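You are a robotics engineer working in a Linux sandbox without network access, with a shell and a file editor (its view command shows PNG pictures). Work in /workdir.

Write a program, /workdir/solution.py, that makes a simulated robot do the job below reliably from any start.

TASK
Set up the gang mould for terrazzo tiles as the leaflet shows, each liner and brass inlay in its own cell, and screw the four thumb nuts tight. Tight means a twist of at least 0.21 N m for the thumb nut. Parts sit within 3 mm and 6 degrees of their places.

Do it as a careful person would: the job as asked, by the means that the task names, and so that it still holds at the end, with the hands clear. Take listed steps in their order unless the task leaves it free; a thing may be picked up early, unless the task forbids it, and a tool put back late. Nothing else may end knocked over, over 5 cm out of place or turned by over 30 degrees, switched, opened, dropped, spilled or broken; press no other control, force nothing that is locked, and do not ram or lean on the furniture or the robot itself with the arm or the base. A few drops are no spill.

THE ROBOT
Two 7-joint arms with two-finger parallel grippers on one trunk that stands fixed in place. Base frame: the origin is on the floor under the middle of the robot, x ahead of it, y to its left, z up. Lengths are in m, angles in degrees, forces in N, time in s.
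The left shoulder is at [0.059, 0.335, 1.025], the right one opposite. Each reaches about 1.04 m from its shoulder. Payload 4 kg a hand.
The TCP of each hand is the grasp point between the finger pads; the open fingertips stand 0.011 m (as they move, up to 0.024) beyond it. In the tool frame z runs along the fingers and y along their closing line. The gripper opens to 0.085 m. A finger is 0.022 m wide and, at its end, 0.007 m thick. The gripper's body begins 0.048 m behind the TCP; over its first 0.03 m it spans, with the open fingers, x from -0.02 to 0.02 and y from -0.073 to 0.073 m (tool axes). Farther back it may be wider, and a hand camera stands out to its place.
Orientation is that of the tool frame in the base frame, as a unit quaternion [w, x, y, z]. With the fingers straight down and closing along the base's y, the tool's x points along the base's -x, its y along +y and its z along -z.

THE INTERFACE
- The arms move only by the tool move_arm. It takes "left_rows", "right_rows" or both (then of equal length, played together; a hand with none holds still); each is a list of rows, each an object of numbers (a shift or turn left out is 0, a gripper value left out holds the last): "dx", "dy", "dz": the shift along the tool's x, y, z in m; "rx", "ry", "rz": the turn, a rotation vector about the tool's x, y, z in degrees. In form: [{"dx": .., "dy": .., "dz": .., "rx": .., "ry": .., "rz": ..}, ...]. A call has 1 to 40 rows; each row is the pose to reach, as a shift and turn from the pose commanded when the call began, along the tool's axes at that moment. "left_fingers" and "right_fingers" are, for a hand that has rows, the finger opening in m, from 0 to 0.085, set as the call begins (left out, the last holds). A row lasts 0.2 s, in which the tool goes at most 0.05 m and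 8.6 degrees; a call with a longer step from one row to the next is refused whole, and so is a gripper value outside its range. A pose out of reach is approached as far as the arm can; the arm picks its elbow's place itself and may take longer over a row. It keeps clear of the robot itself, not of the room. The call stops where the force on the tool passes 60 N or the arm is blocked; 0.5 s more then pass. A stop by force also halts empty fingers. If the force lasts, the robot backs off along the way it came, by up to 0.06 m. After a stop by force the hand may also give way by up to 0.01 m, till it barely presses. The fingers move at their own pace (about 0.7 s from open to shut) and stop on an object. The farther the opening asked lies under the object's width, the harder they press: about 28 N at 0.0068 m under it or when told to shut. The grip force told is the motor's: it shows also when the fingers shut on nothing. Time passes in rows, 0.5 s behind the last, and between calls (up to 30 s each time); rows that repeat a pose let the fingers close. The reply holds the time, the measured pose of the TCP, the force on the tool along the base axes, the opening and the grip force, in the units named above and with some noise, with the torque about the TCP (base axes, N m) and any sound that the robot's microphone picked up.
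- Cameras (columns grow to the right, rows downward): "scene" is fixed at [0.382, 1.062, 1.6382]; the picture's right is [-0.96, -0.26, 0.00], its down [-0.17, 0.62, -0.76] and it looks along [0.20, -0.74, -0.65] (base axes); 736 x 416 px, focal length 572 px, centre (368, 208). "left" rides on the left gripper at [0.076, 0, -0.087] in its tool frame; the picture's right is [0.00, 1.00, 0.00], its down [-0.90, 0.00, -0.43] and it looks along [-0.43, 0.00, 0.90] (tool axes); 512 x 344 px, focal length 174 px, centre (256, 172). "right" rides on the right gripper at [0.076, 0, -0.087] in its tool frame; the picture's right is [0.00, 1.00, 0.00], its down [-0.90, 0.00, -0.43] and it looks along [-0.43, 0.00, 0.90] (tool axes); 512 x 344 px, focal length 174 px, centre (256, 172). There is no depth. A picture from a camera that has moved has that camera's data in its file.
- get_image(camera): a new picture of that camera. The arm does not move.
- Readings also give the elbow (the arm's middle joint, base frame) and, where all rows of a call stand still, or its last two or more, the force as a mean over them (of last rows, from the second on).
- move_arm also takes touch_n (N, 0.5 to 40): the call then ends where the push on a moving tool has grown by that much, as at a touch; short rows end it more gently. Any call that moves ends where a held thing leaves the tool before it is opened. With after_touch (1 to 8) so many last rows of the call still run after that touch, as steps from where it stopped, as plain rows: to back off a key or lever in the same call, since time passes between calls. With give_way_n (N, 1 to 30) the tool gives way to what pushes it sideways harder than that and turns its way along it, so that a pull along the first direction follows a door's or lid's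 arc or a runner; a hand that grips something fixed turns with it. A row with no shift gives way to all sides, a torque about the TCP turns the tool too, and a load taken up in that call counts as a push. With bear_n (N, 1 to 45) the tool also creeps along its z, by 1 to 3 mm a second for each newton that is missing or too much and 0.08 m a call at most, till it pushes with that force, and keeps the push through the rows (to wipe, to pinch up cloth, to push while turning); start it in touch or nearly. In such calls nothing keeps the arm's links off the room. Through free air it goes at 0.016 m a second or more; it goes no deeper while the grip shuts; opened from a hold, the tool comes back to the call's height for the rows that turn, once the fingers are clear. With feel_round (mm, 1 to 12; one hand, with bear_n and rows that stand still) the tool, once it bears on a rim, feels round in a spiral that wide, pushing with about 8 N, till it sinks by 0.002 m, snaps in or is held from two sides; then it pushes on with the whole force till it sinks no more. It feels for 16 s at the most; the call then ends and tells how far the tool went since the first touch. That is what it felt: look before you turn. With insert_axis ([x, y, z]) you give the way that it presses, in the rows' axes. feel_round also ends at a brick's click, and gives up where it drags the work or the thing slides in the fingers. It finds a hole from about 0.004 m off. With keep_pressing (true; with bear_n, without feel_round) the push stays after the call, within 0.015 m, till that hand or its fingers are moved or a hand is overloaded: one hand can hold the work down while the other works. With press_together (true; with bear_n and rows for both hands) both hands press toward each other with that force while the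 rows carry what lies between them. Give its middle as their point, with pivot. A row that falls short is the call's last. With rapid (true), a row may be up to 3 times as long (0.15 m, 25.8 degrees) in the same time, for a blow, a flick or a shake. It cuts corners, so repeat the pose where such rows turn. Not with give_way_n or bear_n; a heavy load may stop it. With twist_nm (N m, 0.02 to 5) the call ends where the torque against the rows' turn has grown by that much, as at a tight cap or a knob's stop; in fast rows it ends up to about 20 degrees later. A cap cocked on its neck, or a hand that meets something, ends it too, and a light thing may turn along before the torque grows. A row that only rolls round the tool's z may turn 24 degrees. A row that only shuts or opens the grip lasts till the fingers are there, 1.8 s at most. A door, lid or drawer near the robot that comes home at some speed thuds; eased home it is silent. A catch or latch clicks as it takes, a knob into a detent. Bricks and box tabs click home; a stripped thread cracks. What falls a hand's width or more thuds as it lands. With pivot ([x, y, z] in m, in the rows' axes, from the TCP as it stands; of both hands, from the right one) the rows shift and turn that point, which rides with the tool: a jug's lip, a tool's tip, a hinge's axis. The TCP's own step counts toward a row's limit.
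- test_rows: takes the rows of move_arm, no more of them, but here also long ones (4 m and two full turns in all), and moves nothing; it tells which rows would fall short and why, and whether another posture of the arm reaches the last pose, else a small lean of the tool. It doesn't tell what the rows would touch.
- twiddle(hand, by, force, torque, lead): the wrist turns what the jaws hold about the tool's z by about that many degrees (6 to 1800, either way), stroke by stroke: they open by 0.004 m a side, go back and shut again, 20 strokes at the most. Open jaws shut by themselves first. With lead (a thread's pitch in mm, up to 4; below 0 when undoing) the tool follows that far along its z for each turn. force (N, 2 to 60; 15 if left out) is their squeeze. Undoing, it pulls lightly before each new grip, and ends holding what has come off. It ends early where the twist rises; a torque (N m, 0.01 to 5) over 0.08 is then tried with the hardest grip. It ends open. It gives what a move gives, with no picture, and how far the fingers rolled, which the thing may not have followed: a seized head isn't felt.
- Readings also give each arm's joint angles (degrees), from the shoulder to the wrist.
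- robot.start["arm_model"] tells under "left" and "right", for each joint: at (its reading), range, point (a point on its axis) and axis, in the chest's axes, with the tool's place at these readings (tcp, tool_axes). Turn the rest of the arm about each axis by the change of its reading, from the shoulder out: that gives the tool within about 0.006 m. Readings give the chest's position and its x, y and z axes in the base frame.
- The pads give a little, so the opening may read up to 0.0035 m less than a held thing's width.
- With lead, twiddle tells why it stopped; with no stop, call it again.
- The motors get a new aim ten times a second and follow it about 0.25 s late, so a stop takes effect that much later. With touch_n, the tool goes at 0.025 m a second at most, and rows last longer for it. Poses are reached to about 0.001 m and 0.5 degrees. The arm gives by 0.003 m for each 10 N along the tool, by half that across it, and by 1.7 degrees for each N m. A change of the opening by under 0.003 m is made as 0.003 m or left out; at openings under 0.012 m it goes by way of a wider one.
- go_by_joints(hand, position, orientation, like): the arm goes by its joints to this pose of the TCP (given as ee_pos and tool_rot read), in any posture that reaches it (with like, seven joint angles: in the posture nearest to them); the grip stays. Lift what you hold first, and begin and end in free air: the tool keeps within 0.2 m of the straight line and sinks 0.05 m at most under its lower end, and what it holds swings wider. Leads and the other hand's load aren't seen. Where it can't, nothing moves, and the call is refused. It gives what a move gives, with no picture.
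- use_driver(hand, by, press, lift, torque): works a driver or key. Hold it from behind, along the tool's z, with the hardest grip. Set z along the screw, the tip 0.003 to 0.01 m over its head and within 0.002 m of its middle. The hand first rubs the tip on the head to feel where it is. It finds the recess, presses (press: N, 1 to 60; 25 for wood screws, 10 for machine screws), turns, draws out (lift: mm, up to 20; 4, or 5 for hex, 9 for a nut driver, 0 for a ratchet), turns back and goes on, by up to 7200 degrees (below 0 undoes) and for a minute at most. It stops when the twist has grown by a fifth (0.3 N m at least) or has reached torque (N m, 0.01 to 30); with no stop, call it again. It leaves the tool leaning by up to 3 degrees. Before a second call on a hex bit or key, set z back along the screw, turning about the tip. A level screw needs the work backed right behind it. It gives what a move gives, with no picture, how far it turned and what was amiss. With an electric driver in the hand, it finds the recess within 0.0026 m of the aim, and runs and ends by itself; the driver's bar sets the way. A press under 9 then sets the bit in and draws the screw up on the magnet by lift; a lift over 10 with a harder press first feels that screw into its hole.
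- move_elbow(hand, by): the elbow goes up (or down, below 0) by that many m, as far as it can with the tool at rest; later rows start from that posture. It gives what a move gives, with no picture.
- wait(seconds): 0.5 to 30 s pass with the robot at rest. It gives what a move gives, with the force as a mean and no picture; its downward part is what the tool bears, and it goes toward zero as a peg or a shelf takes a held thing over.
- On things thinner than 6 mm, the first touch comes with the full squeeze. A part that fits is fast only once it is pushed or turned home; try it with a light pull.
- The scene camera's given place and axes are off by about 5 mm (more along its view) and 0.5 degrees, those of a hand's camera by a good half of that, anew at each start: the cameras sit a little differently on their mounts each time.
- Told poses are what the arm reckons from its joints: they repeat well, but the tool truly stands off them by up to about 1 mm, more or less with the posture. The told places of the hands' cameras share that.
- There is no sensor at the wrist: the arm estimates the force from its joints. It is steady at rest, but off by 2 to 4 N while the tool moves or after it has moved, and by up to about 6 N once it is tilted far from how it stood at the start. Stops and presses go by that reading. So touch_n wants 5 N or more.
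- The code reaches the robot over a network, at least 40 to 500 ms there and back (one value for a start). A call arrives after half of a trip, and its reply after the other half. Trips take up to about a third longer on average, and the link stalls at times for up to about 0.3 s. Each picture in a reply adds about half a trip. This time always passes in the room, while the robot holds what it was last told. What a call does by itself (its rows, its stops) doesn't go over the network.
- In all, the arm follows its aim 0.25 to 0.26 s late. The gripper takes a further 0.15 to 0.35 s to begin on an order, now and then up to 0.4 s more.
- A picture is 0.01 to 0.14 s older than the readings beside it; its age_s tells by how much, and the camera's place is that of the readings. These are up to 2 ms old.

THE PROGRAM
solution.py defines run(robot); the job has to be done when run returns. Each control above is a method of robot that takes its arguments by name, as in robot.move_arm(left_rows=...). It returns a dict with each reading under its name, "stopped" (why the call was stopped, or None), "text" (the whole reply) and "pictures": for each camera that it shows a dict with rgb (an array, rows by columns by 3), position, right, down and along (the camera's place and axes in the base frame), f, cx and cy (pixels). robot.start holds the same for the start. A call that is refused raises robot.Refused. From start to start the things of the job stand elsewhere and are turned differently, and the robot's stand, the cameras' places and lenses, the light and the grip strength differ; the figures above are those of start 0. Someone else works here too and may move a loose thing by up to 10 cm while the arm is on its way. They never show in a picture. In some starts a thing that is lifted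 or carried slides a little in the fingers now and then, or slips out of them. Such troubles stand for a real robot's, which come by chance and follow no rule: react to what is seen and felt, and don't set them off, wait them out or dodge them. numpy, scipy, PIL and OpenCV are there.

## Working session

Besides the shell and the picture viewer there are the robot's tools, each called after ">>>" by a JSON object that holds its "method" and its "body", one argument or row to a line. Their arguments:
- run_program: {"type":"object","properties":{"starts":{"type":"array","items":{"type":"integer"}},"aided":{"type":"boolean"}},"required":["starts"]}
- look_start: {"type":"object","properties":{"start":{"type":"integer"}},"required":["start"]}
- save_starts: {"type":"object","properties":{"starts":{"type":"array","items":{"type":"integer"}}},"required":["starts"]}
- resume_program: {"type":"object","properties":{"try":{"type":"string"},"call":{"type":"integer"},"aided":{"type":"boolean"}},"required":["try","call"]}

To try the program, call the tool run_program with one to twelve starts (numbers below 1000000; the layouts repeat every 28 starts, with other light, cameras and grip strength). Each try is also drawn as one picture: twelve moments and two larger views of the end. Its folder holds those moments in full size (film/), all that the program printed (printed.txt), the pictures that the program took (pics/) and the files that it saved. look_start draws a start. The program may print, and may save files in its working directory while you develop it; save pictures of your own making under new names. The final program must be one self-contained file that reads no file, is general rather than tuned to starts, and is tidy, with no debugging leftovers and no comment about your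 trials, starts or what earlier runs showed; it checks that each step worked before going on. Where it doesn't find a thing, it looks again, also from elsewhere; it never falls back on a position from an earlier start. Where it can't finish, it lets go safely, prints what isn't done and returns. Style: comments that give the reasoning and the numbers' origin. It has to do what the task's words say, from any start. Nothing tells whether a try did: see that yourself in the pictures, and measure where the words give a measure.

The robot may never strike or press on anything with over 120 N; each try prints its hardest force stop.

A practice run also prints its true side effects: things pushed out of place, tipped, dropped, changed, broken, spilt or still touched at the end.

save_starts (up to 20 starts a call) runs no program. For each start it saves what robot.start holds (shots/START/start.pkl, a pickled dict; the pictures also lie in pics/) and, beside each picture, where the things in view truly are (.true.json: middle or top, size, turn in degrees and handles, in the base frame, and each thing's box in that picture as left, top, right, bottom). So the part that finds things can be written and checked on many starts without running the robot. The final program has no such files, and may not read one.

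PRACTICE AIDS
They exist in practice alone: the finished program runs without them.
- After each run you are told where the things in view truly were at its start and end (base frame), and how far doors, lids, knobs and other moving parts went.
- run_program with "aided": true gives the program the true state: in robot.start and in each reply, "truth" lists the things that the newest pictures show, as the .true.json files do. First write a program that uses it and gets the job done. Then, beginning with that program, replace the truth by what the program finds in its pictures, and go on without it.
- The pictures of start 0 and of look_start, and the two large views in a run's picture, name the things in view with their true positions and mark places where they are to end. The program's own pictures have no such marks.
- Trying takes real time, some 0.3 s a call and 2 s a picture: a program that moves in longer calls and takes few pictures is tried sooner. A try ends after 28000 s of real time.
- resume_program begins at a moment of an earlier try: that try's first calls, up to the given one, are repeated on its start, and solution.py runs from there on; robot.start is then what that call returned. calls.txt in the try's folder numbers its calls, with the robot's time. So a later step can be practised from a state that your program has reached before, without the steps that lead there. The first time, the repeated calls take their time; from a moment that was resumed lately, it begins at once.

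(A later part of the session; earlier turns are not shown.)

```bash
cd /workdir && cat src/40_arms.py src/50_plan.py
```

```text
# ---------------------------------------------------------------------------
# The arms
# ---------------------------------------------------------------------------

HANDS = ("left", "right")
SIGN = {"left": 1, "right": -1}          # the right arm is the left one's mirror image
DOWN = turn(Y, 180)                      # fingers down, camera toward the robot
UPPER_ARM, FOREARM, WRIST = 0.4208, 0.3143, 0.3095   # lengths, from the arm model
REACH = 0.731                            # shoulder to wrist, with the elbow still bent by 12 degrees
OPEN = 0.085


def shoulder(hand):
    return np.array([0.06, 0.33 * SIGN[hand], 1.025])


def posture(hand, tools):
    """For tool poses (one or many): shoulder-to-wrist distance and joint angles, elbow up."""
    mirror = np.array([1, SIGN[hand], 1])
    axes = tools[..., :3, :3] * mirror * mirror[:, None]
    way = (tools[..., :3, 3] - WRIST * tools[..., :3, 2] - shoulder(hand)) * mirror
    stretch = np.linalg.norm(way, axis=-1)
    span = np.clip(stretch, 0.2, UPPER_ARM + FOREARM - 1e-4)
    heading = np.arctan2(way[..., 1], way[..., 0])
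    lift = np.arccos(way[..., 2] / stretch) - np.arccos(
        (UPPER_ARM ** 2 + span ** 2 - FOREARM ** 2) / (2 * UPPER_ARM * span))
    bend = np.arccos((span ** 2 - UPPER_ARM ** 2 - FOREARM ** 2) / (2 * UPPER_ARM * FOREARM))
    forearm = Rotation.from_euler("ZY", np.stack([heading, lift + bend], -1).reshape(-1, 2))
    wrist = np.swapaxes(forearm.as_matrix().reshape(axes.shape), -1, -2) @ axes
    joints = [-heading, lift, 0 * lift, bend, np.arctan2(wrist[..., 1, 2], wrist[..., 0, 2]),
              np.arccos(np.clip(wrist[..., 2, 2], -1, 1)), np.arctan2(-wrist[..., 2, 1], wrist[..., 2, 0])]
    return stretch, np.stack(joints, -1) / DEG


def tool_pose(position, twist, lean=np.zeros(3)):
    """Fingers down, leant by a rotation vector and then twisted about the vertical (degrees)."""
    return shift(*position) @ turn(Z, twist) @ turn(lean, 1) @ DOWN


def twist_and_lean(tool):
    twist = yaw_of(tool @ DOWN)
    return twist, to_step(turn(Z, -twist) @ tool @ DOWN)[3:] / DEG


def within_reach(hand, tool):
    """The tool pose, drawn level toward the shoulder as far as its reach demands."""
    way = tool[:3, 3] - WRIST * tool[:3, 2] - shoulder(hand)
    level = np.linalg.norm(way[:2])
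    excess = level - np.sqrt(max(REACH ** 2 - way[2] ** 2, 0.01))
    return shift(*(-way[:2] / level * excess)) @ tool if excess > 0 else tool


def path(hand, start, goal, pace=0.04, swing=8.0):
    """Poses from start to goal, at most `pace` m and `swing` degrees apart."""
    (twist, lean), (last_twist, last_lean) = twist_and_lean(start), twist_and_lean(goal)
    # The last joint cannot go round, so the twist goes the way that this joint has to.
    change = posture(hand, goal)[1] - posture(hand, start)[1]
    wanted = -SIGN[hand] * (change[6] + change[0] + 0.5 * change[4])
    twisting = wanted + wrap(last_twist - twist - wanted)
    if max(apart(start, goal) / np.array([0.1, 15])) < 1:
        twisting = wrap(twisting)
    way, leaning = goal[:3, 3] - start[:3, 3], last_lean - lean
    angle = np.hypot(np.linalg.norm(leaning), twisting)
    for count in itertools.count(int(max(np.linalg.norm(way) / pace, angle / swing)) + 1):
        poses = [within_reach(hand, tool_pose(
            start[:3, 3] + share * way, twist + share * twisting, lean + share * leaning))
            for share in np.arange(1, count + 1) / count]
        steps = np.array([apart(a, b) for a, b in zip([start] + poses, poses)])
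        if (steps.max(0) < (0.049, 8.5)).all() or count > 150:   # a row's limits
            return poses


def passable(hand, poses):
    """Whether the wrist can follow these poses: off its stops and never straight."""
    wrist = posture(hand, np.array(poses))[1][:, 4:]
    return (np.abs(wrist) < (150, 115, 168)).all() and wrist[:, 1].min() > 12 and (
        np.abs(np.diff(wrist, axis=0)) < 35).all()


def abreast(poses, point):
    """The pose on the way through the poses that is nearest to a point."""
    way = [a @ from_step(share * to_step(inv(a) @ b))
           for a, b in zip(poses, poses[1:]) for share in np.linspace(0, 1, 21)]
    return min(way, key=lambda pose: np.linalg.norm(pose[:3, 3] - point))


class Arm:
    """One arm with its gripper and camera."""

    STICK = spread(0.3, 0.3, 0.3, 0.12, 0.12, 0.12)   # how far the tool comes to rest off its aim

    def __init__(self, robot, hand, readings):
        self.robot, self.hand, self.readings = robot, hand, readings
        self.lens = Lens()
        self.resync()

    @property
    def pose(self):
        w, x, y, z = self.readings[self.hand + "_tool_rot"]
        pose = shift(*self.readings[self.hand + "_ee_pos"])
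        pose[:3, :3] = Rotation.from_quat([x, y, z, w]).as_matrix()
        return pose

    @property
    def joints(self):
        return np.array(self.readings[self.hand + "_joint angles"])

    @property
    def opening(self):
        return self.readings[self.hand + "_gripper_width"]

    @property
    def force(self):
        mean = self.readings.get(self.hand + "_mean force")
        return np.array(mean or self.readings[self.hand + "_force"])

    def note(self, reply):
        for hand in HANDS:
            self.readings.pop(hand + "_mean force", None)
        self.readings.update(reply)
        return reply["stopped"]

    def resync(self, aim=None):
        """Rows count from the commanded pose; where a call has lost track of it, take a guess."""
        self.aim, self.doubt = self.pose if aim is None else aim, np.diag((3 * self.STICK) ** 2)

    def follow(self, goal):
        """Keep track of the commanded pose over a free move, with a Kalman filter.

        Rows are relative, so a slight error of the aim's turn grows into a shift on a
        long move; and a single reading is off by as much as the joints stick.
        """
        back = inv(goal) @ self.aim
        carry = np.kron(np.eye(2), back[:3, :3])
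        carry[:3, 3:] = np.cross(back[:3, 3], back[:3, :3].T).T
        doubt = carry @ self.doubt @ carry.T + np.diag((0.3 * self.STICK) ** 2)
        gain = doubt @ np.linalg.inv(doubt + np.diag(self.STICK ** 2))
        self.aim = goal @ from_step(gain @ to_step(inv(goal) @ self.pose))
        self.doubt = doubt - gain @ doubt
        if self.is_off(goal):
            self.resync()

    def is_off(self, goal):
        return max(apart(goal, self.pose) / np.array([3 * MM, 2])) > 1

    def rows(self, poses):
        steps = [to_step(inv(self.aim) @ pose) / (1, 1, 1, DEG, DEG, DEG) for pose in poses]
        return [dict(zip(("dx", "dy", "dz", "rx", "ry", "rz"), map(float, step))) for step in steps]

    def play(self, poses, fingers=None, free=True, **options):
        """Go through the poses, one a row; returns why the arm stopped early, if it did."""
        if fingers is not None:
            options[self.hand + "_fingers"] = float(np.clip(fingers, 0.0, OPEN))
        while poses:
            # A call has 40 rows at most, and a row's rotation must stay under half a turn.
            count = next((i for i, pose in enumerate(poses[:40])
                          if apart(self.aim, pose)[1] > 170), min(len(poses), 40))
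            batch, poses = poses[:count], poses[count:]
            options[self.hand + "_rows"] = self.rows(batch)
            stopped = self.note(self.robot.move_arm(**options))
            if stopped and "touch_n" in options:   # the command stays on the way, abreast of the tool
                self.resync(abreast([self.aim] + batch, self.pose[:3, 3]))
            elif stopped or "bear_n" in options:
                self.resync()
            elif "out of reach" in self.readings["text"] and self.is_off(batch[-1]):
                self.resync()
                stopped = "the arm fell short"
            elif free and not poses:
                self.follow(batch[-1])
            else:
                self.aim = batch[-1]
            if stopped:
                return stopped
        return None

    def move(self, *goals, pace=0.04, **options):
        poses = []
        for goal in goals:
            poses += path(self.hand, poses[-1] if poses else self.aim, goal, pace)
        return self.play(poses + poses[-1:], **options)

    def press(self, *goals, pace, force):
        """A move that may end in contact; tells whether the push grew to this force."""
        return self.move(*goals, pace=pace, touch_n=force, free=False) and self.readings["stopped"]

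    def swing(self, goal):
        """Go by the joints into the elbow-up posture, which leaves the wrist the most play."""
        goal = within_reach(self.hand, goal)
        x, y, z, w = Rotation.from_matrix(goal[:3, :3]).as_quat()
        try:
            self.note(self.robot.go_by_joints(
                hand=self.hand, position=goal[:3, 3].tolist(), orientation=[w, x, y, z],
                like=posture(self.hand, goal)[1].tolist()))
        except self.robot.Refused:
            return False
        self.resync()
        return True

    def look(self):
        picture = self.robot.get_image(camera=self.hand)["pictures"][self.hand]
        return View(picture, self.lens, self.opening)


# ---------------------------------------------------------------------------
# Planning: which hand takes a part, how, and whether it has to set it down on the way
# ---------------------------------------------------------------------------

@functools.cache
def hand_points(opening):
    """Points on the hand at an opening in whole mm, closest on the fingers."""
    points = np.concatenate([wire(solid, solid.radius / 6) for solid in hand_at(opening).solids])
    return points[points[:, 2] > -0.15]


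def form_grips(name, width, y, low, high, floors):
    faces = {"round": 12, "square": 2, "hexagon": 3}[name]
    return [(0, y, face * 180 / faces, width, low, high, floors) for face in range(faces)]


def grips_of(kind):
    """Pairs of faces to grip: place, closing direction, width, foot, top, fingertip heights (mm)."""
    if kind is SIDES:
        return [(x, 0, 90, BAR[1], 0, SIDE, (5, 12)) for x in (0, -15, 15, -28, 28)]
    if kind is STRAPS:
        return [(x, 0, 90, BAR[1], 0, STRAP, (-1.5, 1)) for x in (0, -12, 12)]
    if kind is DIVIDERS:
        return [(0, 0, 90, 7.8, 0, 41, (20, 30)), (0, 0, 0, 34, 27, 41, (29.5,))]
    if kind is NUTS:   # each pad on two teeth
        return [(0, 0, angle, 30, HUB, NUT, (3.5,)) for angle in range(15, 180, 30)]
    if kind in INLAYS.values():
        return form_grips(kind.name.split()[0], kind.size[0] / MM, 0, 0, INLAY, (4, 10))
    # A liner. Fingers hardly fit between two of them, so there it is held by its boss.
    colour = kind.colour
    boss = form_grips(FORMS[colour], BOSSES[colour], BOSS_Y, LINER, BOSS, (LINER + 0.4,)) if colour in FORMS else []
    return [(0, y, 0, 48.3, 0, LINER, (1.3,)) for y in (12, 0)] + [(0, 0, 90, 68.3, 0, LINER, (1.3,))] + boss


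class Grasps:
    """All ways to hold a kind of part: tool poses in its frame, widths and costs.

    The hand may lean about its closing line, which keeps the pads flat on the part
    and draws the wrist back toward the shoulder; most of the mould is out of reach
    of an upright hand. A lean above zero puts the camera on the upper side.
    """

    def __init__(self, kind):
        pad = np.array(list(itertools.product(np.arange(-10.5, 11), np.arange(0.5, PAD[1]))))
        tools, widths, costs = [], [], []
        for x, y, closing, width, foot, top, floors in grips_of(kind):
            for lean, floor in itertools.product(range(-30, 51, 5), floors):
                sin, cos = np.sin(lean * DEG), np.cos(lean * DEG)
                tip = floor + PAD[0] / 2 * abs(sin)
                along, up = pad @ (-cos, sin), tip + pad @ (sin, cos)
                touching = (up > foot) & (up < top)
                if touching.sum() < 30:
                    continue
                # The patch in which pad and part touch is centred on the grip's place.
                local = (shift(-along[touching].mean() * MM, 0, tip * MM) @ turn(Y, lean) @ DOWN
                         @ shift(z=-tip_ahead(width * MM)))
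                cost = (lean / (25 if lean > 0 else 14)) ** 2 + 100 / touching.sum() + (x / 22) ** 2
                for flip in (-90, 90):
                    tool = flat(x * MM, y * MM, 0, closing + flip) @ local
                    points = apply(tool, hand_points(round(width + 4)))
                    if min(solid.gap(points).min() for solid in kind.shape.solids) > 0.5 * MM:
                        tools.append(tool), widths.append(width * MM), costs.append(cost)
        self.tools, self.widths, self.costs = map(np.array, (tools, widths, costs))


grasps_of = functools.cache(Grasps)


def strain(hand, tools, rise, spare=4):
    """The cost of tool poses for an arm that must also get `rise` above them; inf if it can't.

    A plan keeps some mm and degrees to spare, for what a closer look will change.
    """
    stretch, joints = posture(hand, tools)
    stretch = np.maximum(stretch, posture(hand, raised(tools, rise))[0])
    roll, pitch, spin = np.moveaxis(np.abs(joints[..., 4:]), -1, 0)
    able = (stretch < REACH - spare * MM) & (tools[..., 2, 2] < -0.6)
    able &= np.max([roll - 114, 14 - pitch, pitch - 114, spin - 164], 0) < -spare
    cost = (np.maximum(stretch - 0.70, 0) / 0.03) ** 2 + (np.maximum(spin - 120, 0) / 50) ** 2
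    return np.where(able, cost + (np.maximum(35 - pitch, 0) / 20) ** 2, np.inf)


def crowding(room, tool, width, way):
    """The cost of the fingers' nearness to other things, and the play that suits them best."""
    if room.gaps(apply(tool, hand_points(round(width / MM)))).min() < 0.6 * MM:
        return np.inf, 0.0
    choice = 0.0, 0.0
    for play in (6 * MM, 4 * MM, 2.5 * MM, 1.6 * MM):   # on each side of the part
        if play <= choice[0]:
            break
        points = apply(tool, hand_points(round(min(width + 2 * play, OPEN) / MM)))
        points = points[points[:, 2] < TABLE + 0.15]
        # Heights are better known than places, so the check starts a little way up.
        track = points + np.array([3, 9, 16, 25, 36, 50])[:, None, None] * MM * way
        choice = max(choice, (min(play, room.gaps(track).min()), play))
    return ((1.8 * MM / choice[0]) ** 2 if choice[0] > 0.9 * MM else np.inf), choice[1]


def way_in(pose):
    """The direction from which the hand comes to a part: its own upright, if it stands."""
    return pose[:3, 2] if tilt_of(pose) < 50 else Z


class Site:
    """Poses of a part, with the cost of each grasp there (hand by pose by grasp).

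    The check for collisions is slow, so it is made only for entries that look best.
    """

    def __init__(self, kind, poses, room, rise=0.03):
        self.grasps, self.poses, self.room = grasps_of(kind), np.array(poses), room
        tools = self.poses[:, None] @ self.grasps.tools
        self.costs = np.array([strain(hand, tools, rise) for hand in HANDS])
        self.plays = {}

    def settled(self, pose, grasp):
        """True if this entry's cost is final already; it is made so otherwise."""
        if (pose, grasp) in self.plays:
            return True
        cost, self.plays[pose, grasp] = crowding(
            self.room, self.tool(pose, grasp), self.grasps.widths[grasp], way_in(self.poses[pose]))
        self.costs[:, pose, grasp] += cost
        return False

    def tool(self, pose, grasp):
        return self.poses[pose] @ self.grasps.tools[grasp]


class Carry:
    """One planned pick and place."""

    def __init__(self, hand, grasp, source, start, goal, end):
        self.hand, self.grip = HANDS[hand], source.grasps.tools[grasp]
        self.width, self.end, self.target = source.grasps.widths[grasp], end, goal.poses[end]
        self.sound = all([source.settled(start, grasp), goal.settled(end, grasp)])
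        self.take_play, self.leave_play = source.plays[start, grasp], goal.plays[end, grasp]
        self.cost = source.costs[hand, start, grasp] + goal.costs[hand, end, grasp] + source.grasps.costs[grasp]
        if self.sound:
            ends = [raised(tool, 0.05) for tool in (source.tool(start, grasp), goal.tool(end, grasp))]
            if not passable(self.hand, path(self.hand, *ends)):
                goal.costs[hand, end, grasp], self.sound = np.inf, False


def cheapest(costs):
    return np.unravel_index(costs.argmin(), costs.shape)


def plan_direct(source, goal):
    for _ in range(1500):
        total = source.costs + goal.costs + source.grasps.costs
        hand, end, grasp = cheapest(total)
        if not np.isfinite(total.min()):
            break
        carry = Carry(hand, grasp, source, 0, goal, end)
        if carry.sound:
            return carry
    return None


def plan_relay(source, spots, goal):
    """The first leg of the best way by one of the free spots, and the cost of both legs."""
    for _ in range(500):
        first = source.costs + spots.costs + source.grasps.costs
        second = spots.costs + goal.costs.min(1, keepdims=True) + source.grasps.costs
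        total = first.min((0, 2)) + second.min((0, 2))
        spot = total.argmin()
        if not np.isfinite(total[spot]):
            break
        there = Carry(*cheapest(first[:, spot]), source, 0, spots, spot)
        hand, grasp = cheapest(second[:, spot])
        on = Carry(hand, grasp, spots, spot, goal, goal.costs[hand, :, grasp].argmin())
        if there.sound and on.sound:
            return there, total[spot]
    return None, np.inf


def free_spots(kind, room, base):
    """Poses at which a part would stand flat and clear: on the bench, a board or the base."""
    long = kind.size[0] > 0.1
    outline = rectangle(*kind.size[:2]) if long else polygon(np.hypot(*kind.size[:2]) / 2, 4, first=45) * 1.1
    shares = np.linspace(-1, 1, 40 if long else 9)
    patch = np.array([(*(outline.max(0) * (u, v)), 0) for u in shares for v in (-1, -0.5, 0, 0.5, 1)])
    grid = np.array(list(itertools.product(np.arange(-0.36, 0.37, 0.02), np.arange(-0.18, 0.13, 0.01))))
    spots = []
    for level, yaw in itertools.product((BOARD, TABLE, base[2, 3] + PLATE * MM), (0, 90) if long else (0,)):
        places = apply(levelled(base), np.c_[grid, np.zeros(len(grid))]) * (1, 1, 0) + level * Z
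        points = places[:, None] + apply(turn(Z, yaw_of(base) + yaw), patch)
        borne = ((room.gaps(points - MM * Z) < 0) & (room.gaps(points + MM * Z) > 0)).all(1)
        borne &= points[..., 0].min(1) > FRONT + 0.02
        space = room.gaps(points + 12 * MM * Z).min(1) + room.gaps(points + 3 * MM * Z).min(1)
        for i in np.argsort(-space * borne, kind="stable")[:(borne & (space > 10 * MM)).sum()]:
            if all(np.linalg.norm(places[i] - spot[:3, 3]) > 0.05 for spot in spots):
                spots.append(flat(*places[i], yaw_of(base) + yaw))
    spots.sort(key=lambda spot: np.linalg.norm(spot[:2, 3] - base[:2, 3] + (0.05, 0)))
    return [spot @ turn(Z, yaw) for spot in spots[:16] for yaw in range(0, 360, 180 if long else 30)]


def alike(kind, pose):
    """The poses in which a part looks the same as in this one."""
    return [pose @ turn(Z, yaw) for yaw in range(0, 360, kind.period or 15)]


def with_first_turn(kind, costs, axis):
    """A nut is turned in by a tooth before the hand lets go, and its targets lie a tooth apart."""
    return np.maximum(costs, np.roll(costs, 1, axis)) if kind is NUTS else costs


def plan_carry(thing, targets, rise, room, base):
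    """The next carry for a part, whether it ends at a target, and the cost of the whole way."""
    source, goal = Site(thing.kind, [thing.pose], room), Site(thing.kind, targets, room, rise)
    goal.costs = with_first_turn(thing.kind, goal.costs, 1)
    extra = 2.0   # what setting a part down and taking it anew is worth
    direct = plan_direct(source, goal)
    cost = direct.cost if direct else np.inf
    if cost > extra + 3:
        spots = free_spots(thing.kind, room, base)
        relay, both = plan_relay(source, Site(thing.kind, spots, room), goal) if spots else (None, cost)
        if both + extra < cost:
            return relay, False, both + extra
    return direct, True, cost


def plan_landing(kind, hand, start, grip, width, targets, rise, room):
    """The best target for a part that is in the hand already, and the fingers' play there."""
    tools = np.array(targets) @ grip
    costs, finds = with_first_turn(kind, strain(hand, tools, rise, 0), 0), []
    for i in np.argsort(costs)[:np.isfinite(costs).sum()]:
        cost, play = crowding(room, tools[i], width, Z)
        if passable(hand, path(hand, start, raised(tools[i], 0.05))):   # a tight place is left to the touch
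            finds.append((-min(cost, 50) - costs[i] - apart(start, tools[i])[1] / 90, targets[i], max(play, 0.0016)))
    return best(finds)[1:] if finds else None


def plan_strokes(place, room):
    """How to turn a nut: hand, tool pose (in the nut's frame) as a stroke begins, and its angle.

    A stroke takes in whole teeth. The far nuts need a lean toward the shoulder, which turns
    away with the stroke, so their strokes are shorter.
    """
    step, strokes = 10, (120, 90, 60, 30)
    site = Site(NUTS, [place @ turn(Z, -angle) for angle in range(0, 360, step)], room)
    for _ in range(300):
        worst = np.maximum.accumulate([np.roll(site.costs, -i, 1) for i in range(strokes[0] // step + 1)])
        total = np.array([worst[angle // step] + 300 / angle for angle in strokes]) + 3 * site.grasps.costs
        stroke, hand, first, grasp = cheapest(total)
        if not np.isfinite(total.min()):
            break
        poses = (first + np.arange(strokes[stroke] // step + 1)) % len(site.poses)
        if all([site.settled(pose, grasp) for pose in poses]):
            if passable(HANDS[hand], [site.tool(pose, grasp) for pose in poses]):
                return HANDS[hand], inv(place) @ site.tool(first, grasp), strokes[stroke]
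            site.costs[hand, first, grasp] = np.inf
    return None
```

>>> {"method": "run_program", "body": {
  "starts": [2,3,7,8,11,13],
  "aided": true
}}

```text
start 2: the program ran to its end; ended at 1769 s after 813 calls; force stops 0; side effects: none; picture: runs/029_start2/film.png
truly, at the start (base frame, m): gang mould base middle [0.747, 0.001, 0.767], turned -95.0 degrees; slotted side middle [0.712, 0.209, 0.771], turned -1.0 degrees; clamp strap middle [0.715, 0.381, 0.761], turned -1.0 degrees; slotted side middle [0.713, 0.266, 0.771], turned -1.0 degrees; clamp strap middle [0.714, 0.324, 0.761], turned -1.0 degrees; divider middle [0.585, -0.245, 0.77], turned -90.0 degrees; divider middle [0.635, -0.245, 0.77], turned -90.0 degrees; divider middle [0.685, -0.245, 0.77], turned -90.0 degrees; divider middle [0.735, -0.245, 0.77], turned -90.0 degrees; divider middle [0.785, -0.245, 0.77], turned -90.0 degrees; round inlay middle [0.606, -0.329, 0.758], turned -143.0 degrees; red liner middle [0.568, -0.057, 0.756], turned 71.0 degrees; square inlay middle [0.536, -0.27, 0.755], turned 1.0 degrees; blue liner middle [0.572, 0.106, 0.756], turned -86.0 degrees; green liner middle [0.587, -0.128, 0.755], turned -86.0 degrees; hexagon inlay middle [0.685, -0.334, 0.758], turned -90.0 degrees
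truly, at the end (base frame, m): gang mould base middle [0.713, 0.016, 0.767], turned -87.0 degrees; slotted side middle [0.663, 0.013, 0.765], turned -87.0 degrees; clamp strap middle [0.763, 0.019, 0.783], turned -87.0 degrees; slotted side middle [0.764, 0.019, 0.765], turned 93.0 degrees; clamp strap middle [0.664, 0.013, 0.783], turned -87.0 degrees; divider middle [0.708, 0.132, 0.772], turned 3.0 degrees; divider middle [0.711, 0.074, 0.772], turned -177.0 degrees; divider middle [0.718, -0.042, 0.772], turned -177.0 degrees; divider middle [0.714, 0.016, 0.772], turned -177.0 degrees; divider middle [0.719, -0.1, 0.772], turned 3.0 degrees; round inlay middle [0.701, 0.102, 0.769], turned 160.0 degrees; red liner middle [0.709, 0.102, 0.758], turned -88.0 degrees; square inlay middle [0.704, 0.045, 0.769], turned 92.0 degrees; blue liner middle [0.712, 0.044, 0.758], turned -88.0 degrees; green liner middle [0.715, -0.013, 0.757], turned -87.0 degrees; hexagon inlay middle [0.71, -0.072, 0.769], turned 153.0 degrees
seats 20 tight 4 calls 813 cpu 88

start 3: the program ran to its end; ended at 1119 s after 612 calls; force stops 0; side effects: none; picture: runs/029_start3/film.png
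truly, at the start (base frame, m): gang mould base middle [0.74, -0.057, 0.767], turned -92.0 degrees; slotted side middle [0.685, 0.164, 0.771], turned 0.0 degrees; clamp strap middle [0.685, 0.336, 0.761], turned 0.0 degrees; slotted side middle [0.685, 0.221, 0.771], turned 0.0 degrees; clamp strap middle [0.685, 0.279, 0.761], turned 0.0 degrees; divider middle [0.585, -0.295, 0.77], turned -90.0 degrees; divider middle [0.635, -0.295, 0.77], turned -90.0 degrees; divider middle [0.685, -0.295, 0.77], turned -90.0 degrees; divider middle [0.735, -0.295, 0.77], turned -90.0 degrees; divider middle [0.785, -0.295, 0.77], turned -90.0 degrees; round inlay middle [0.804, -0.414, 0.758], turned -140.0 degrees; red liner middle [0.588, -0.096, 0.756], turned -91.0 degrees; square inlay middle [0.605, -0.384, 0.758], turned -90.0 degrees; blue liner middle [0.55, 0.067, 0.756], turned 35.0 degrees; green liner middle [0.587, -0.174, 0.755], turned -91.0 degrees; hexagon inlay middle [0.531, -0.385, 0.755], turned 108.0 degrees
truly, at the end (base frame, m): gang mould base middle [0.725, -0.08, 0.767], turned -93.0 degrees; slotted side middle [0.775, -0.083, 0.765], turned 87.0 degrees; clamp strap middle [0.685, 0.336, 0.761], turned 0.0 degrees; slotted side middle [0.674, -0.078, 0.765], turned -93.0 degrees; clamp strap middle [0.685, 0.279, 0.761], turned 0.0 degrees; divider middle [0.585, -0.295, 0.77], turned -90.0 degrees; divider middle [0.635, -0.295, 0.77], turned -90.0 degrees; divider middle [0.685, -0.295, 0.77], turned -90.0 degrees; divider middle [0.735, -0.295, 0.77], turned -90.0 degrees; divider middle [0.785, -0.295, 0.77], turned -90.0 degrees; round inlay middle [0.804, -0.414, 0.758], turned -140.0 degrees; red liner middle [0.718, -0.005, 0.774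], turned -92.0 degrees; square inlay middle [0.605, -0.384, 0.758], turned -90.0 degrees; blue liner middle [0.55, 0.067, 0.756], turned 35.0 degrees; green liner middle [0.724, -0.108, 0.757], turned -94.0 degrees; hexagon inlay middle [0.531, -0.385, 0.755], turned 108.0 degrees
seats 3 tight 0 calls 612 cpu 83
242 s: stopped in row 6 (left hand): the held thing left the tool; the commanded pose is now the measured one
409 s: no way was found to bring the red liner
583 s: no way was found to bring the red liner
761 s: no way was found to bring the red liner
937 s: no way was found to bring the red liner
1109 s: no way was found to bring the red liner
GIVE UP no way was found to bring the red liner

start 7: the program ran to its end; ended at 1541 s after 836 calls; force stops 0; side effects: none; picture: runs/029_start7/film.png
truly, at the start (base frame, m): gang mould base middle [0.754, 0.145, 0.767], turned -89.0 degrees; slotted side middle [0.761, 0.595, 0.754], turned 176.0 degrees; clamp strap middle [0.678, 0.542, 0.761], turned -2.0 degrees; slotted side middle [0.674, 0.427, 0.771], turned -2.0 degrees; clamp strap middle [0.676, 0.485, 0.761], turned -2.0 degrees; divider middle [0.585, -0.095, 0.77], turned -90.0 degrees; divider middle [0.635, -0.095, 0.77], turned -90.0 degrees; divider middle [0.685, -0.095, 0.77], turned -90.0 degrees; divider middle [0.735, -0.095, 0.77], turned -90.0 degrees; divider middle [0.785, -0.095, 0.77], turned -90.0 degrees; round inlay middle [0.537, -0.151, 0.756], turned -118.0 degrees; red liner middle [0.525, 0.104, 0.753], turned 175.0 degrees; square inlay middle [0.586, -0.214, 0.758], turned 26.0 degrees; blue liner middle [0.571, 0.273, 0.756], turned -132.0 degrees; green liner middle [0.559, 0.014,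 0.755], turned 177.0 degrees; hexagon inlay middle [0.685, -0.184, 0.758], turned -90.0 degrees
truly, at the end (base frame, m): gang mould base middle [0.725, 0.157, 0.767], turned -88.0 degrees; slotted side middle [0.776, 0.158, 0.765], turned 92.0 degrees; clamp strap middle [0.678, 0.542, 0.761], turned -2.0 degrees; slotted side middle [0.675, 0.156, 0.765], turned -88.0 degrees; clamp strap middle [0.676, 0.485, 0.761], turned -2.0 degrees; divider middle [0.722, 0.273, 0.772], turned -178.0 degrees; divider middle [0.723, 0.215, 0.772], turned -178.0 degrees; divider middle [0.726, 0.157, 0.772], turned -179.0 degrees; divider middle [0.727, 0.099, 0.772], turned -178.0 degrees; divider middle [0.803, -0.097, 0.758], turned -90.0 degrees; round inlay middle [0.714, 0.243, 0.769], turned -119.0 degrees; red liner middle [0.722, 0.243, 0.758], turned -88.0 degrees; square inlay middle [0.717, 0.186, 0.769], turned 91.0 degrees; blue liner middle [0.724, 0.186, 0.758], turned -89.0 degrees; green liner middle [0.726, 0.128, 0.757], turned -88.0 degrees; hexagon inlay middle [0.719, 0.067, 0.769], turned 154.0 degrees
seats 13 tight 0 calls 836 cpu 89
214 s: the fingers did not close on the red liner
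622 s: the divider can't be set in as it is held
822 s: no way was found to bring the divider 5
998 s: no way was found to bring the divider 5
1177 s: no way was found to bring the divider 5
1356 s: no way was found to bring the divider 5
1535 s: no way was found to bring the divider 5
GIVE UP no way was found to bring the divider 5

start 8: the program ran to its end; ended at 2301 s after 1068 calls; force stops 0; side effects: none; picture: runs/029_start8/film.png
truly, at the start (base frame, m): gang mould base middle [0.747, -0.073, 0.767], turned 95.0 degrees; slotted side middle [0.685, 0.164, 0.771], turned 0.0 degrees; clamp strap middle [0.685, 0.336, 0.761], turned 0.0 degrees; slotted side middle [0.685, 0.221, 0.771], turned 0.0 degrees; clamp strap middle [0.685, 0.279, 0.761], turned 0.0 degrees; divider middle [0.585, -0.295, 0.77], turned -90.0 degrees; divider middle [0.635, -0.295, 0.77], turned -90.0 degrees; divider middle [0.685, -0.295, 0.77], turned -90.0 degrees; divider middle [0.735, -0.295, 0.77], turned -90.0 degrees; divider middle [0.785, -0.295, 0.77], turned -90.0 degrees; round inlay middle [0.756, -0.397, 0.758], turned -7.0 degrees; red liner middle [0.523, -0.139, 0.753], turned -177.0 degrees; square inlay middle [0.593, -0.374, 0.758], turned 142.0 degrees; blue liner middle [0.561, 0.061, 0.756], turned 155.0 degrees; green liner middle [0.61, -0.178, 0.755], turned 14.0 degrees; hexagon inlay middle [0.838, -0.418, 0.755], turned -18.0 degrees
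truly, at the end (base frame, m): gang mould base middle [0.73, -0.082, 0.767], turned 88.0 degrees; slotted side middle [0.68, -0.081, 0.765], turned -92.0 degrees; clamp strap middle [0.781, -0.084, 0.783], turned 88.0 degrees; slotted side middle [0.781, -0.085, 0.765], turned 88.0 degrees; clamp strap middle [0.68, -0.08, 0.783], turned -93.0 degrees; divider middle [0.728, -0.14, 0.772], turned -3.0 degrees; divider middle [0.73, -0.083, 0.772], turned -3.0 degrees; divider middle [0.733, -0.025, 0.772], turned -3.0 degrees; divider middle [0.726, -0.198, 0.772], turned -3.0 degrees; divider middle [0.737, 0.092, 0.744], turned -11.0 degrees; round inlay middle [0.734, -0.17, 0.769], turned 66.0 degrees; red liner middle [0.726, -0.17, 0.758], turned 88.0 degrees; square inlay middle [0.737, -0.112, 0.769], turned 178.0 degrees; blue liner middle [0.729, -0.112, 0.758], turned 88.0 degrees; green liner middle [0.732, -0.054, 0.757], turned 88.0 degrees; hexagon inlay middle [0.742, 0.004, 0.769], turned -31.0 degrees
seats 20 tight 4 calls 1068 cpu 83
220 s: the fingers did not close on the green liner
313 s: the fingers did not close on the red liner
364 s: the fingers did not close on the red liner
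1321 s: the thumb nut 2 does not go in

start 11: the program ran to its end; ended at 2253 s after 895 calls; force stops 0; side effects: none; picture: runs/029_start11/film.png
truly, at the start (base frame, m): gang mould base middle [0.745, 0.045, 0.767], turned -90.0 degrees; slotted side middle [0.702, 0.252, 0.771], turned 2.0 degrees; clamp strap middle [0.743, 0.443, 0.761], turned -4.0 degrees; slotted side middle [0.735, 0.328, 0.771], turned -4.0 degrees; clamp strap middle [0.739, 0.386, 0.761], turned -4.0 degrees; divider middle [0.585, -0.195, 0.77], turned -90.0 degrees; divider middle [0.635, -0.195, 0.77], turned -90.0 degrees; divider middle [0.685, -0.195, 0.77], turned -90.0 degrees; divider middle [0.735, -0.195, 0.77], turned -90.0 degrees; divider middle [0.785, -0.195, 0.77], turned -90.0 degrees; round inlay middle [0.778, -0.275, 0.758], turned -30.0 degrees; red liner middle [0.592, -0.005, 0.756], turned -89.0 degrees; square inlay middle [0.597, -0.297, 0.758], turned -63.0 degrees; blue liner middle [0.591, 0.151, 0.756], turned -89.0 degrees; green liner middle [0.578, -0.08, 0.755], turned 72.0 degrees; hexagon inlay middle [0.877, -0.276, 0.749], turned -28.0 degrees
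truly, at the end (base frame, m): gang mould base middle [0.728, 0.041, 0.767], turned -87.0 degrees; slotted side middle [0.678, 0.039, 0.765], turned -87.0 degrees; clamp strap middle [0.677, 0.038, 0.783], turned -87.0 degrees; slotted side middle [0.778, 0.045, 0.765], turned 93.0 degrees; clamp strap middle [0.778, 0.044, 0.783], turned -87.0 degrees; divider middle [0.721, 0.157, 0.772], turned -177.0 degrees; divider middle [0.724, 0.1, 0.772], turned -177.0 degrees; divider middle [0.731, -0.016, 0.772], turned -177.0 degrees; divider middle [0.728, 0.041, 0.772], turned -177.0 degrees; divider middle [0.736, -0.074, 0.772], turned 3.0 degrees; round inlay middle [0.714, 0.128, 0.769], turned -52.0 degrees; red liner middle [0.722, 0.128, 0.758], turned -87.0 degrees; square inlay middle [0.725, 0.071, 0.772], turned 2.0 degrees; blue liner middle [0.726, 0.071, 0.758], turned -88.0 degrees; green liner middle [0.73, 0.013, 0.757], turned -88.0 degrees; hexagon inlay middle [0.725, -0.046, 0.769], turned -26.0 degrees
seats 20 tight 4 calls 895 cpu 113
548 s: the fingers did not close on the square inlay

start 13: the program ran to its end; ended at 2361 s after 1081 calls; force stops 0; side effects: none; picture: runs/029_start13/film.png
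truly, at the start (base frame, m): gang mould base middle [0.748, -0.025, 0.767], turned -90.0 degrees; slotted side middle [0.727, 0.214, 0.771], turned -180.0 degrees; clamp strap middle [0.669, 0.401, 0.761], turned 1.0 degrees; slotted side middle [0.672, 0.286, 0.771], turned 1.0 degrees; clamp strap middle [0.67, 0.344, 0.761], turned 1.0 degrees; divider middle [0.585, -0.245, 0.77], turned -90.0 degrees; divider middle [0.635, -0.245, 0.77], turned -90.0 degrees; divider middle [0.685, -0.245, 0.77], turned -90.0 degrees; divider middle [0.735, -0.245, 0.77], turned -90.0 degrees; divider middle [0.785, -0.245, 0.77], turned -90.0 degrees; round inlay middle [0.816, -0.323, 0.758], turned 73.0 degrees; red liner middle [0.594, -0.034, 0.756], turned -89.0 degrees; square inlay middle [0.741, -0.32, 0.758], turned 20.0 degrees; blue liner middle [0.628, 0.13, 0.756], turned 6.0 degrees; green liner middle [0.589, -0.133, 0.755], turned -89.0 degrees; hexagon inlay middle [0.538, -0.368, 0.756], turned -33.0 degrees
truly, at the end (base frame, m): gang mould base middle [0.734, -0.035, 0.767], turned -93.0 degrees; slotted side middle [0.784, -0.037, 0.765], turned 87.0 degrees; clamp strap middle [0.784, -0.037, 0.783], turned -93.0 degrees; slotted side middle [0.684, -0.032, 0.765], turned -93.0 degrees; clamp strap middle [0.684, -0.031, 0.783], turned -93.0 degrees; divider middle [0.74, 0.081, 0.772], turned -3.0 degrees; divider middle [0.73, -0.092, 0.772], turned 177.0 degrees; divider middle [0.738, 0.023, 0.772], turned 177.0 degrees; divider middle [0.735, -0.035, 0.772], turned 177.0 degrees; divider middle [0.729, -0.15, 0.772], turned -3.0 degrees; round inlay middle [0.731, 0.054, 0.769], turned 55.0 degrees; red liner middle [0.738, 0.053, 0.758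], turned -93.0 degrees; square inlay middle [0.728, -0.006, 0.769], turned 86.0 degrees; blue liner middle [0.736, -0.006, 0.758], turned -93.0 degrees; green liner middle [0.733, -0.063, 0.757], turned -93.0 degrees; hexagon inlay middle [0.721, -0.12, 0.769], turned 29.0 degrees
seats 20 tight 4 calls 1081 cpu 115
880 s: stopped in row 5 (right hand): the held thing left the tool; the commanded pose is now the measured one
1928 s: the thumb nut 4 does not go in
1988 s: the fingers did not close on the thumb nut
```

```bash
cd /workdir && cat tr.sh brief.sh; grep -n '^!!' runs/029_*/trace.txt | cut -c1-200; grep -n "red liner" runs/029_start3/trace.txt | head -20
```

```text
# tr.sh RUN FROM TO : condensed trace without strokes
bash brief.sh runs/$1/trace.txt | grep -v 'found\|^stroke' | sed -n "/$2/,/$3/p" | sed -E 's/ F \[[^]]*\]//; s/: it sank and bears.*/ SANK/; s/ cpu.*//' | awk '/look/{printf "%s", $3 " "; next}{print}' | cut -c1-130
# condensed view of a printed.txt
sed -E 's/ Tq \[[^]]*\]//; s/ e \[[^]]*\] \[[^]]*\]//; s/ \(.* hand\)//; s/the force on the tool changed.*/TOUCH/; s/ +/ /g; s/ t [0-9.]+//' "$1" | grep -v '^ *$' | cut -c1-140
runs/029_start11/trace.txt:170:!! 548 s: the fingers did not close on the square inlay
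runs/029_start13/trace.txt:300:!! 880 s: stopped in row 5 (right hand): the held thing left the tool; the commanded pose is now the measured one
runs/029_start13/trace.txt:500:!! 1928 s: the thumb nut 4 does not go in
runs/029_start13/trace.txt:521:!! 1988 s: the fingers did not close on the thumb nut
runs/029_start3/trace.txt:92:!! 242 s: stopped in row 6 (left hand): the held thing left the tool; the commanded pose is now the measured one
runs/029_start3/trace.txt:138:!! 409 s: no way was found to bring the red liner
runs/029_start3/trace.txt:183:!! 583 s: no way was found to bring the red liner
runs/029_start3/trace.txt:228:!! 761 s: no way was found to bring the red liner
runs/029_start3/trace.txt:273:!! 937 s: no way was found to bring the red liner
runs/029_start3/trace.txt:318:!! 1109 s: no way was found to bring the red liner
runs/029_start3/trace.txt:319:!! GIVE UP no way was found to bring the red liner
runs/029_start7/trace.txt:91:!! 214 s: the fingers did not close on the red liner
runs/029_start7/trace.txt:266:!! 622 s: the divider can't be set in as it is held
runs/029_start7/trace.txt:312:!! 822 s: no way was found to bring the divider 5
runs/029_start7/trace.txt:355:!! 998 s: no way was found to bring the divider 5
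runs/029_start7/trace.txt:398:!! 1177 s: no way was found to bring the divider 5
runs/029_start7/trace.txt:441:!! 1356 s: no way was found to bring the divider 5
runs/029_start7/trace.txt:484:!! 1535 s: no way was found to bring the divider 5
runs/029_start7/trace.txt:485:!! GIVE UP no way was found to bring the divider 5
runs/029_start8/trace.txt:76:!! 220 s: the fingers did not close on the green liner
runs/029_start8/trace.txt:110:!! 313 s: the fingers did not close on the red liner
runs/029_start8/trace.txt:128:!! 364 s: the fingers did not close on the red liner
runs/029_start8/trace.txt:425:!! 1321 s: the thumb nut 2 does not go in
18:  found red liner 0.44 [588.2 -95.1 749.0] yaw -91.2 tilt 0.0
86:  plan red liner left True 1.12 10.0 48.3 6.0 6.0
88:  confirm red liner 0.46 0.41 [0.28 0.01 0.   0.   0.   0.1 ]
106:  gone red liner 0.01
107:  missing red liner
121:  missing red liner
137:  missing red liner
138:!! 409 s: no way was found to bring the red liner
152:  missing red liner
166:  missing red liner
182:  missing red liner
183:!! 583 s: no way was found to bring the red liner
197:  missing red liner
211:  missing red liner
227:  missing red liner
228:!! 761 s: no way was found to bring the red liner
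242:  missing red liner
256:  missing red liner
272:  missing red liner
273:!! 937 s: no way was found to bring the red liner
```

View /workdir/runs/029_start3/film.png

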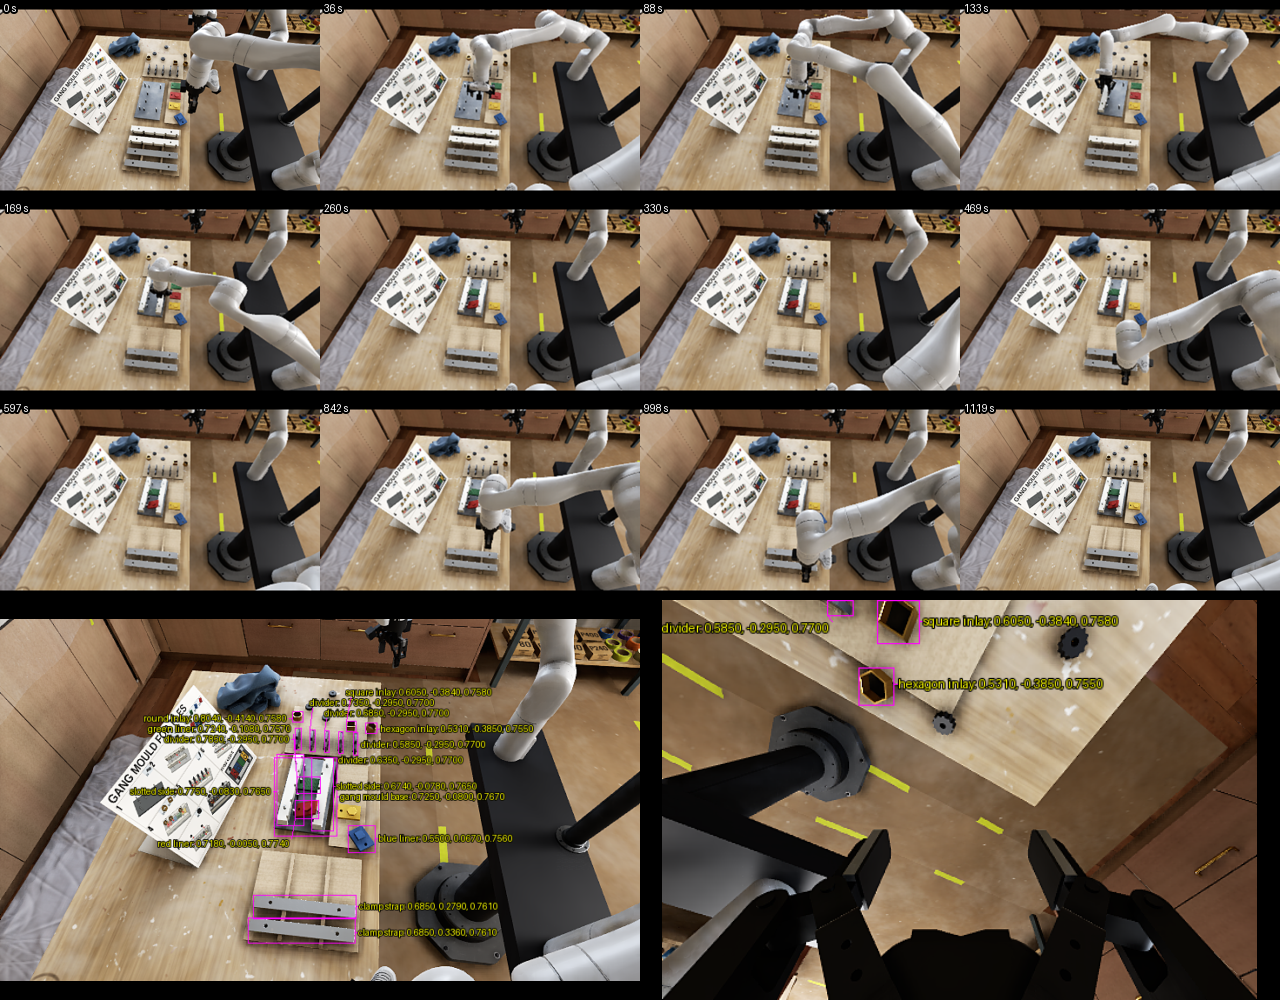

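```bash
cd /workdir && bash brief.sh runs/029_start3/trace.txt | sed -n 84,93p; grep -n -A3 '^# 8[5-9] \|^# 9[0-9] \|^# 10[0-9] ' runs/029_start3/replies.txt | grep -v '^--' | cut -c1-420 | tail -n 14
```

```text
 seated green liner 0.34 0.45 167 [-1.33 0.61 0.25 -0.5 0.01 -1.02]
== checkpoint 2 call 102 cpu 30
 plan red liner left True 1.12 10.0 48.3 6.0 6.0
 [look l 105 ]
 confirm red liner 0.46 0.41 [0.28 0.01 0. 0. 0. 0.1 ]
gripped 48.3 l [585.8 -94.9 773.3] F [-0.2 0.5 0.8] w 48.5 36.8 
 [look l 109 ]
 held 0.48 0.35 0.35 0.35 [ 0.36 0. -0.23 -0.03 0.18 0.08]
!! 242 s: stopped in row 6: the held thing left the tool; the commanded pose is now the measured one
 [look l 114 ]
1701-left_ee_pos: [0.5861, -0.0951, 0.8396]
1702-left_tool_rot: [0.001, 0.996, -0.01, 0.087]
1720:# 107 move_arm {'touch_n': 10, 'left_rows': (16, [-11.5, 0.1, 65.3, 0.0, 0.0, -0.0])} 
1721- time_s: 235.1
1722-left_ee_pos: [0.5858, -0.095, 0.7733]
1723-left_tool_rot: [0.001, 0.996, -0.01, 0.087]
1741:# 108 move_arm {'left_fingers': 0.0, 'left_rows': (1, [0.0, 0.0, 0.0, 0.0, 0.0, 0.0])} 
1742- time_s: 236.8
1743-left_ee_pos: [0.5858, -0.0949, 0.7733]
1744-left_tool_rot: [0.0, 0.996, -0.01, 0.087]
1764:# 109 get_image {'camera': 'left'} 
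1765- taken
1766-# 110 move_arm {'left_rows': (5, [2.1, -0.0, -11.8, 0.0, -0.0, 0.0])} 
1767- time_s: 238.7
```

```bash
cd /workdir && echo S7; bash brief.sh runs/029_start7/trace.txt | sed -n '84,92p;250,268p'; echo S8;  bash brief.sh runs/029_start8/trace.txt | sed -n '68,76p;104,110p;122,128p'; grep -n 'seated divider' runs/029_start8/trace.txt;  echo S11; bash brief.sh runs/029_start11/trace.txt | sed -n '162,200p' | grep -v look
```

```text
S7
 mould 0.55 0.55 2749 [ 0.33 0.36 -0.14 0.04 0. -0. ]
 seated green liner 0.38 0.51 173 [ 0.1 1.02 0.27 -0. -0.04 0.12]
== checkpoint 2 call 97 cpu 35
 plan red liner left True 1.29 -0.0 28.1 6.0 6.0
 [look l 99 ]
 confirm red liner 0.25 0.22 [ 0.02 0.72 2.32 -3.83 0.17 0.38]
gripped 28.1 l [519.2 107.2 784. ] F [-0.1 0. 2.6] w 0.0 31.7 1: the held thing left the tool; the comman 
!! 214 s: the fingers did not close on the red liner
 [look l 106 ]
 [look r 307 ]
 held 0.59 0.35 0.33 0.33 [-0.13 0.08 0.13 0.01 -0.1 -0.08]
 mould 0.66 0.66 1581 [ 1.14 0.11 0.06 -0.01 0.01 0.06]
down 0.1 r [722.4 98.4 807.4] F [1.7 0.9 3.9] w 8.2 39.4 
 [look r 313 ]
 mould 0.64 0.64 1667 [ 0.31 0.06 0.12 -0. 0.01 -0.04]
 seated divider 4 0.47 0.63 189 [ 0.82 -0.1 0.46 -0.42 0.15 0.29]
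== checkpoint 12 call 313 cpu 51
 plan divider 5 right True 2.14 25.0 34.0 6.0 6.0
 [look r 317 ]
 confirm divider 0.39 0.35 [-0.99 -0.57 0. 0. 0. -0.69]
gripped 34.0 r [779.5 -95.4 804.5] F [ 2. -0.8 1.7] w 34.0 38.4 
 [look r 321 ]
 held 0.31 0.33 0.34 0.36 [ 3.93 0. -11.14 -0. -12.03 0.05]
 [look r 326 ]
 held 0.51 0.55 0.55 0.27 [ -2.33 -0. 1.64 0. -20.15 -0. ]
!! 622 s: the divider can't be set in as it is held
 [look l 338 ]
 [look l 340 ]
S8
 [look r 85 ]
 mould 0.67 0.67 1465 [-0.52 0.35 -0.28 -0.01 0.03 -0.19]
 seated slotted side, plain side 0.64 0.84 486 [-0.57 0.05 0.15 -0.2 0.32 0.2 ]
== checkpoint 1 call 85 cpu 33
 plan green liner right True 0.89 5.0 48.3 6.0 6.0
 [look r 89 ]
 confirm green liner 0.46 0.41 [-0.75 -0.32 0. 0. 0. -0.28]
gripped 48.3 r [ 607.4 -165.8 784.4] F [-1.3 -1.9 16.1] w 7.2 8.8 
!! 220 s: the fingers did not close on the green liner
 seated green liner 0.44 0.59 168 [-0.52 -0.83 -0.77 0.04 0.1 0.05]
== checkpoint 2 call 140 cpu 37
 plan red liner right True 2.0 5.0 28.1 6.0 4.0
 [look r 142 ]
 confirm red liner 0.41 0.36 [ 1.19 -1.45 2.14 -1.75 1.98 0.16]
gripped 28.1 r [ 512.4 -132.9 783. ] F [-1.6 -1.6 3. ] w 0.0 10.7 
!! 313 s: the fingers did not close on the red liner
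 [look r 173 ]
 mould 0.64 0.64 5152 [-0.27 0.68 -0.75 0.08 -0. -0.15]
 plan red liner right True 2.15 -5.0 28.1 6.0 6.0
 [look r 175 ]
 confirm red liner 0.51 0.45 [ 0.11 -1.07 0.28 -1.09 1.75 -0.61]
gripped 28.1 r [ 517.3 -125.7 784.2] F [-1.7 -2. 5.4] w 0.0 15.3 1: the held thing left the tool; the comma 
!! 364 s: the fingers did not close on the red liner
250:  seated divider 1 0.34 0.58 204 [-0.24 -0.86  0.22 -0.15  0.17  0.22]
264:  seated divider 2 0.33 0.65 213 [-0.52 -1.07  0.44  0.38  0.3  -0.12]
278:  seated divider 3 0.52 0.7 189 [-0.5  -0.66  0.47  0.54 -0.57  0.29]
292:  seated divider 4 0.52 0.69 188 [-0.64  0.24  1.04 -0.08 -0.84 -0.14]
313:  seated divider 5 0.21 0.37 113 [ 0.    0.21  0.    0.23 -0.   -0.09]
S11
 mould 0.69 0.69 964 [-0.04 0.16 0.18 -0.01 0.02 0.29]
 seated round inlay 0.47 0.63 217 [-0.94 0.4 -1.26 -0.09 -0.46 0.08]
== checkpoint 6 call 199 cpu 61
 plan square inlay right True 0.9 15.0 30.4 6.0 6.0
 confirm square inlay 0.43 0.38 0.2 [ 0.42 -0.15 0. 0. 0. 0.22]
gripped 30.4 r [ 597.4 -294.3 778.9] F [ 0.6 -0.5 1.2] w 0.0 17.1 
!! 548 s: the fingers did not close on the square inlay
 mould 0.64 0.64 3449 [0.72 0.26 0.46 0. 0.04 0.29]
 gone square inlay 0.03
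 found square inlay 0.44 [611.6 -325.2 749.0] yaw 26.4 tilt 0.0
 plan square inlay right True 0.9 15.0 30.4 6.0 6.0
 confirm square inlay 0.47 0.44 0.22 [-0.07 0.16 0. 0. 0. 2.04]
gripped 30.4 r [ 609.7 -322.3 778.7] F [-0.4 -0.8 0.6] w 30.8 22.9 
 held 0.47 0.27 0.42 0.53 [ 5.61 -0.47 -10.96 0.02 -10.51 0.2 ]
 held 0.19 0.12 0.11 0.08 [-0.53 0. 3.15 -0.01 -3.3 0.12]
 held 0.23 0.15 0.16 0.16 [-0.14 0. 0.59 -0.01 -0.04 0.05]
 mould 0.66 0.66 2243 [-0.87 0.32 -0.08 0.03 0.04 -0.24]
 seated blue liner 0.48 0.75 113 [ 0.39 -0.11 0.01 0. 0. -0.11]
down 1.9 r [715.1 68.5 798.2] F [-0.4 -0.2 1.7] w 30.4 23.0 14: TOUCH
 mould 0.61 0.61 1835 [-0.01 -0.3 -0.03 -0.02 0.04 0.09]
```

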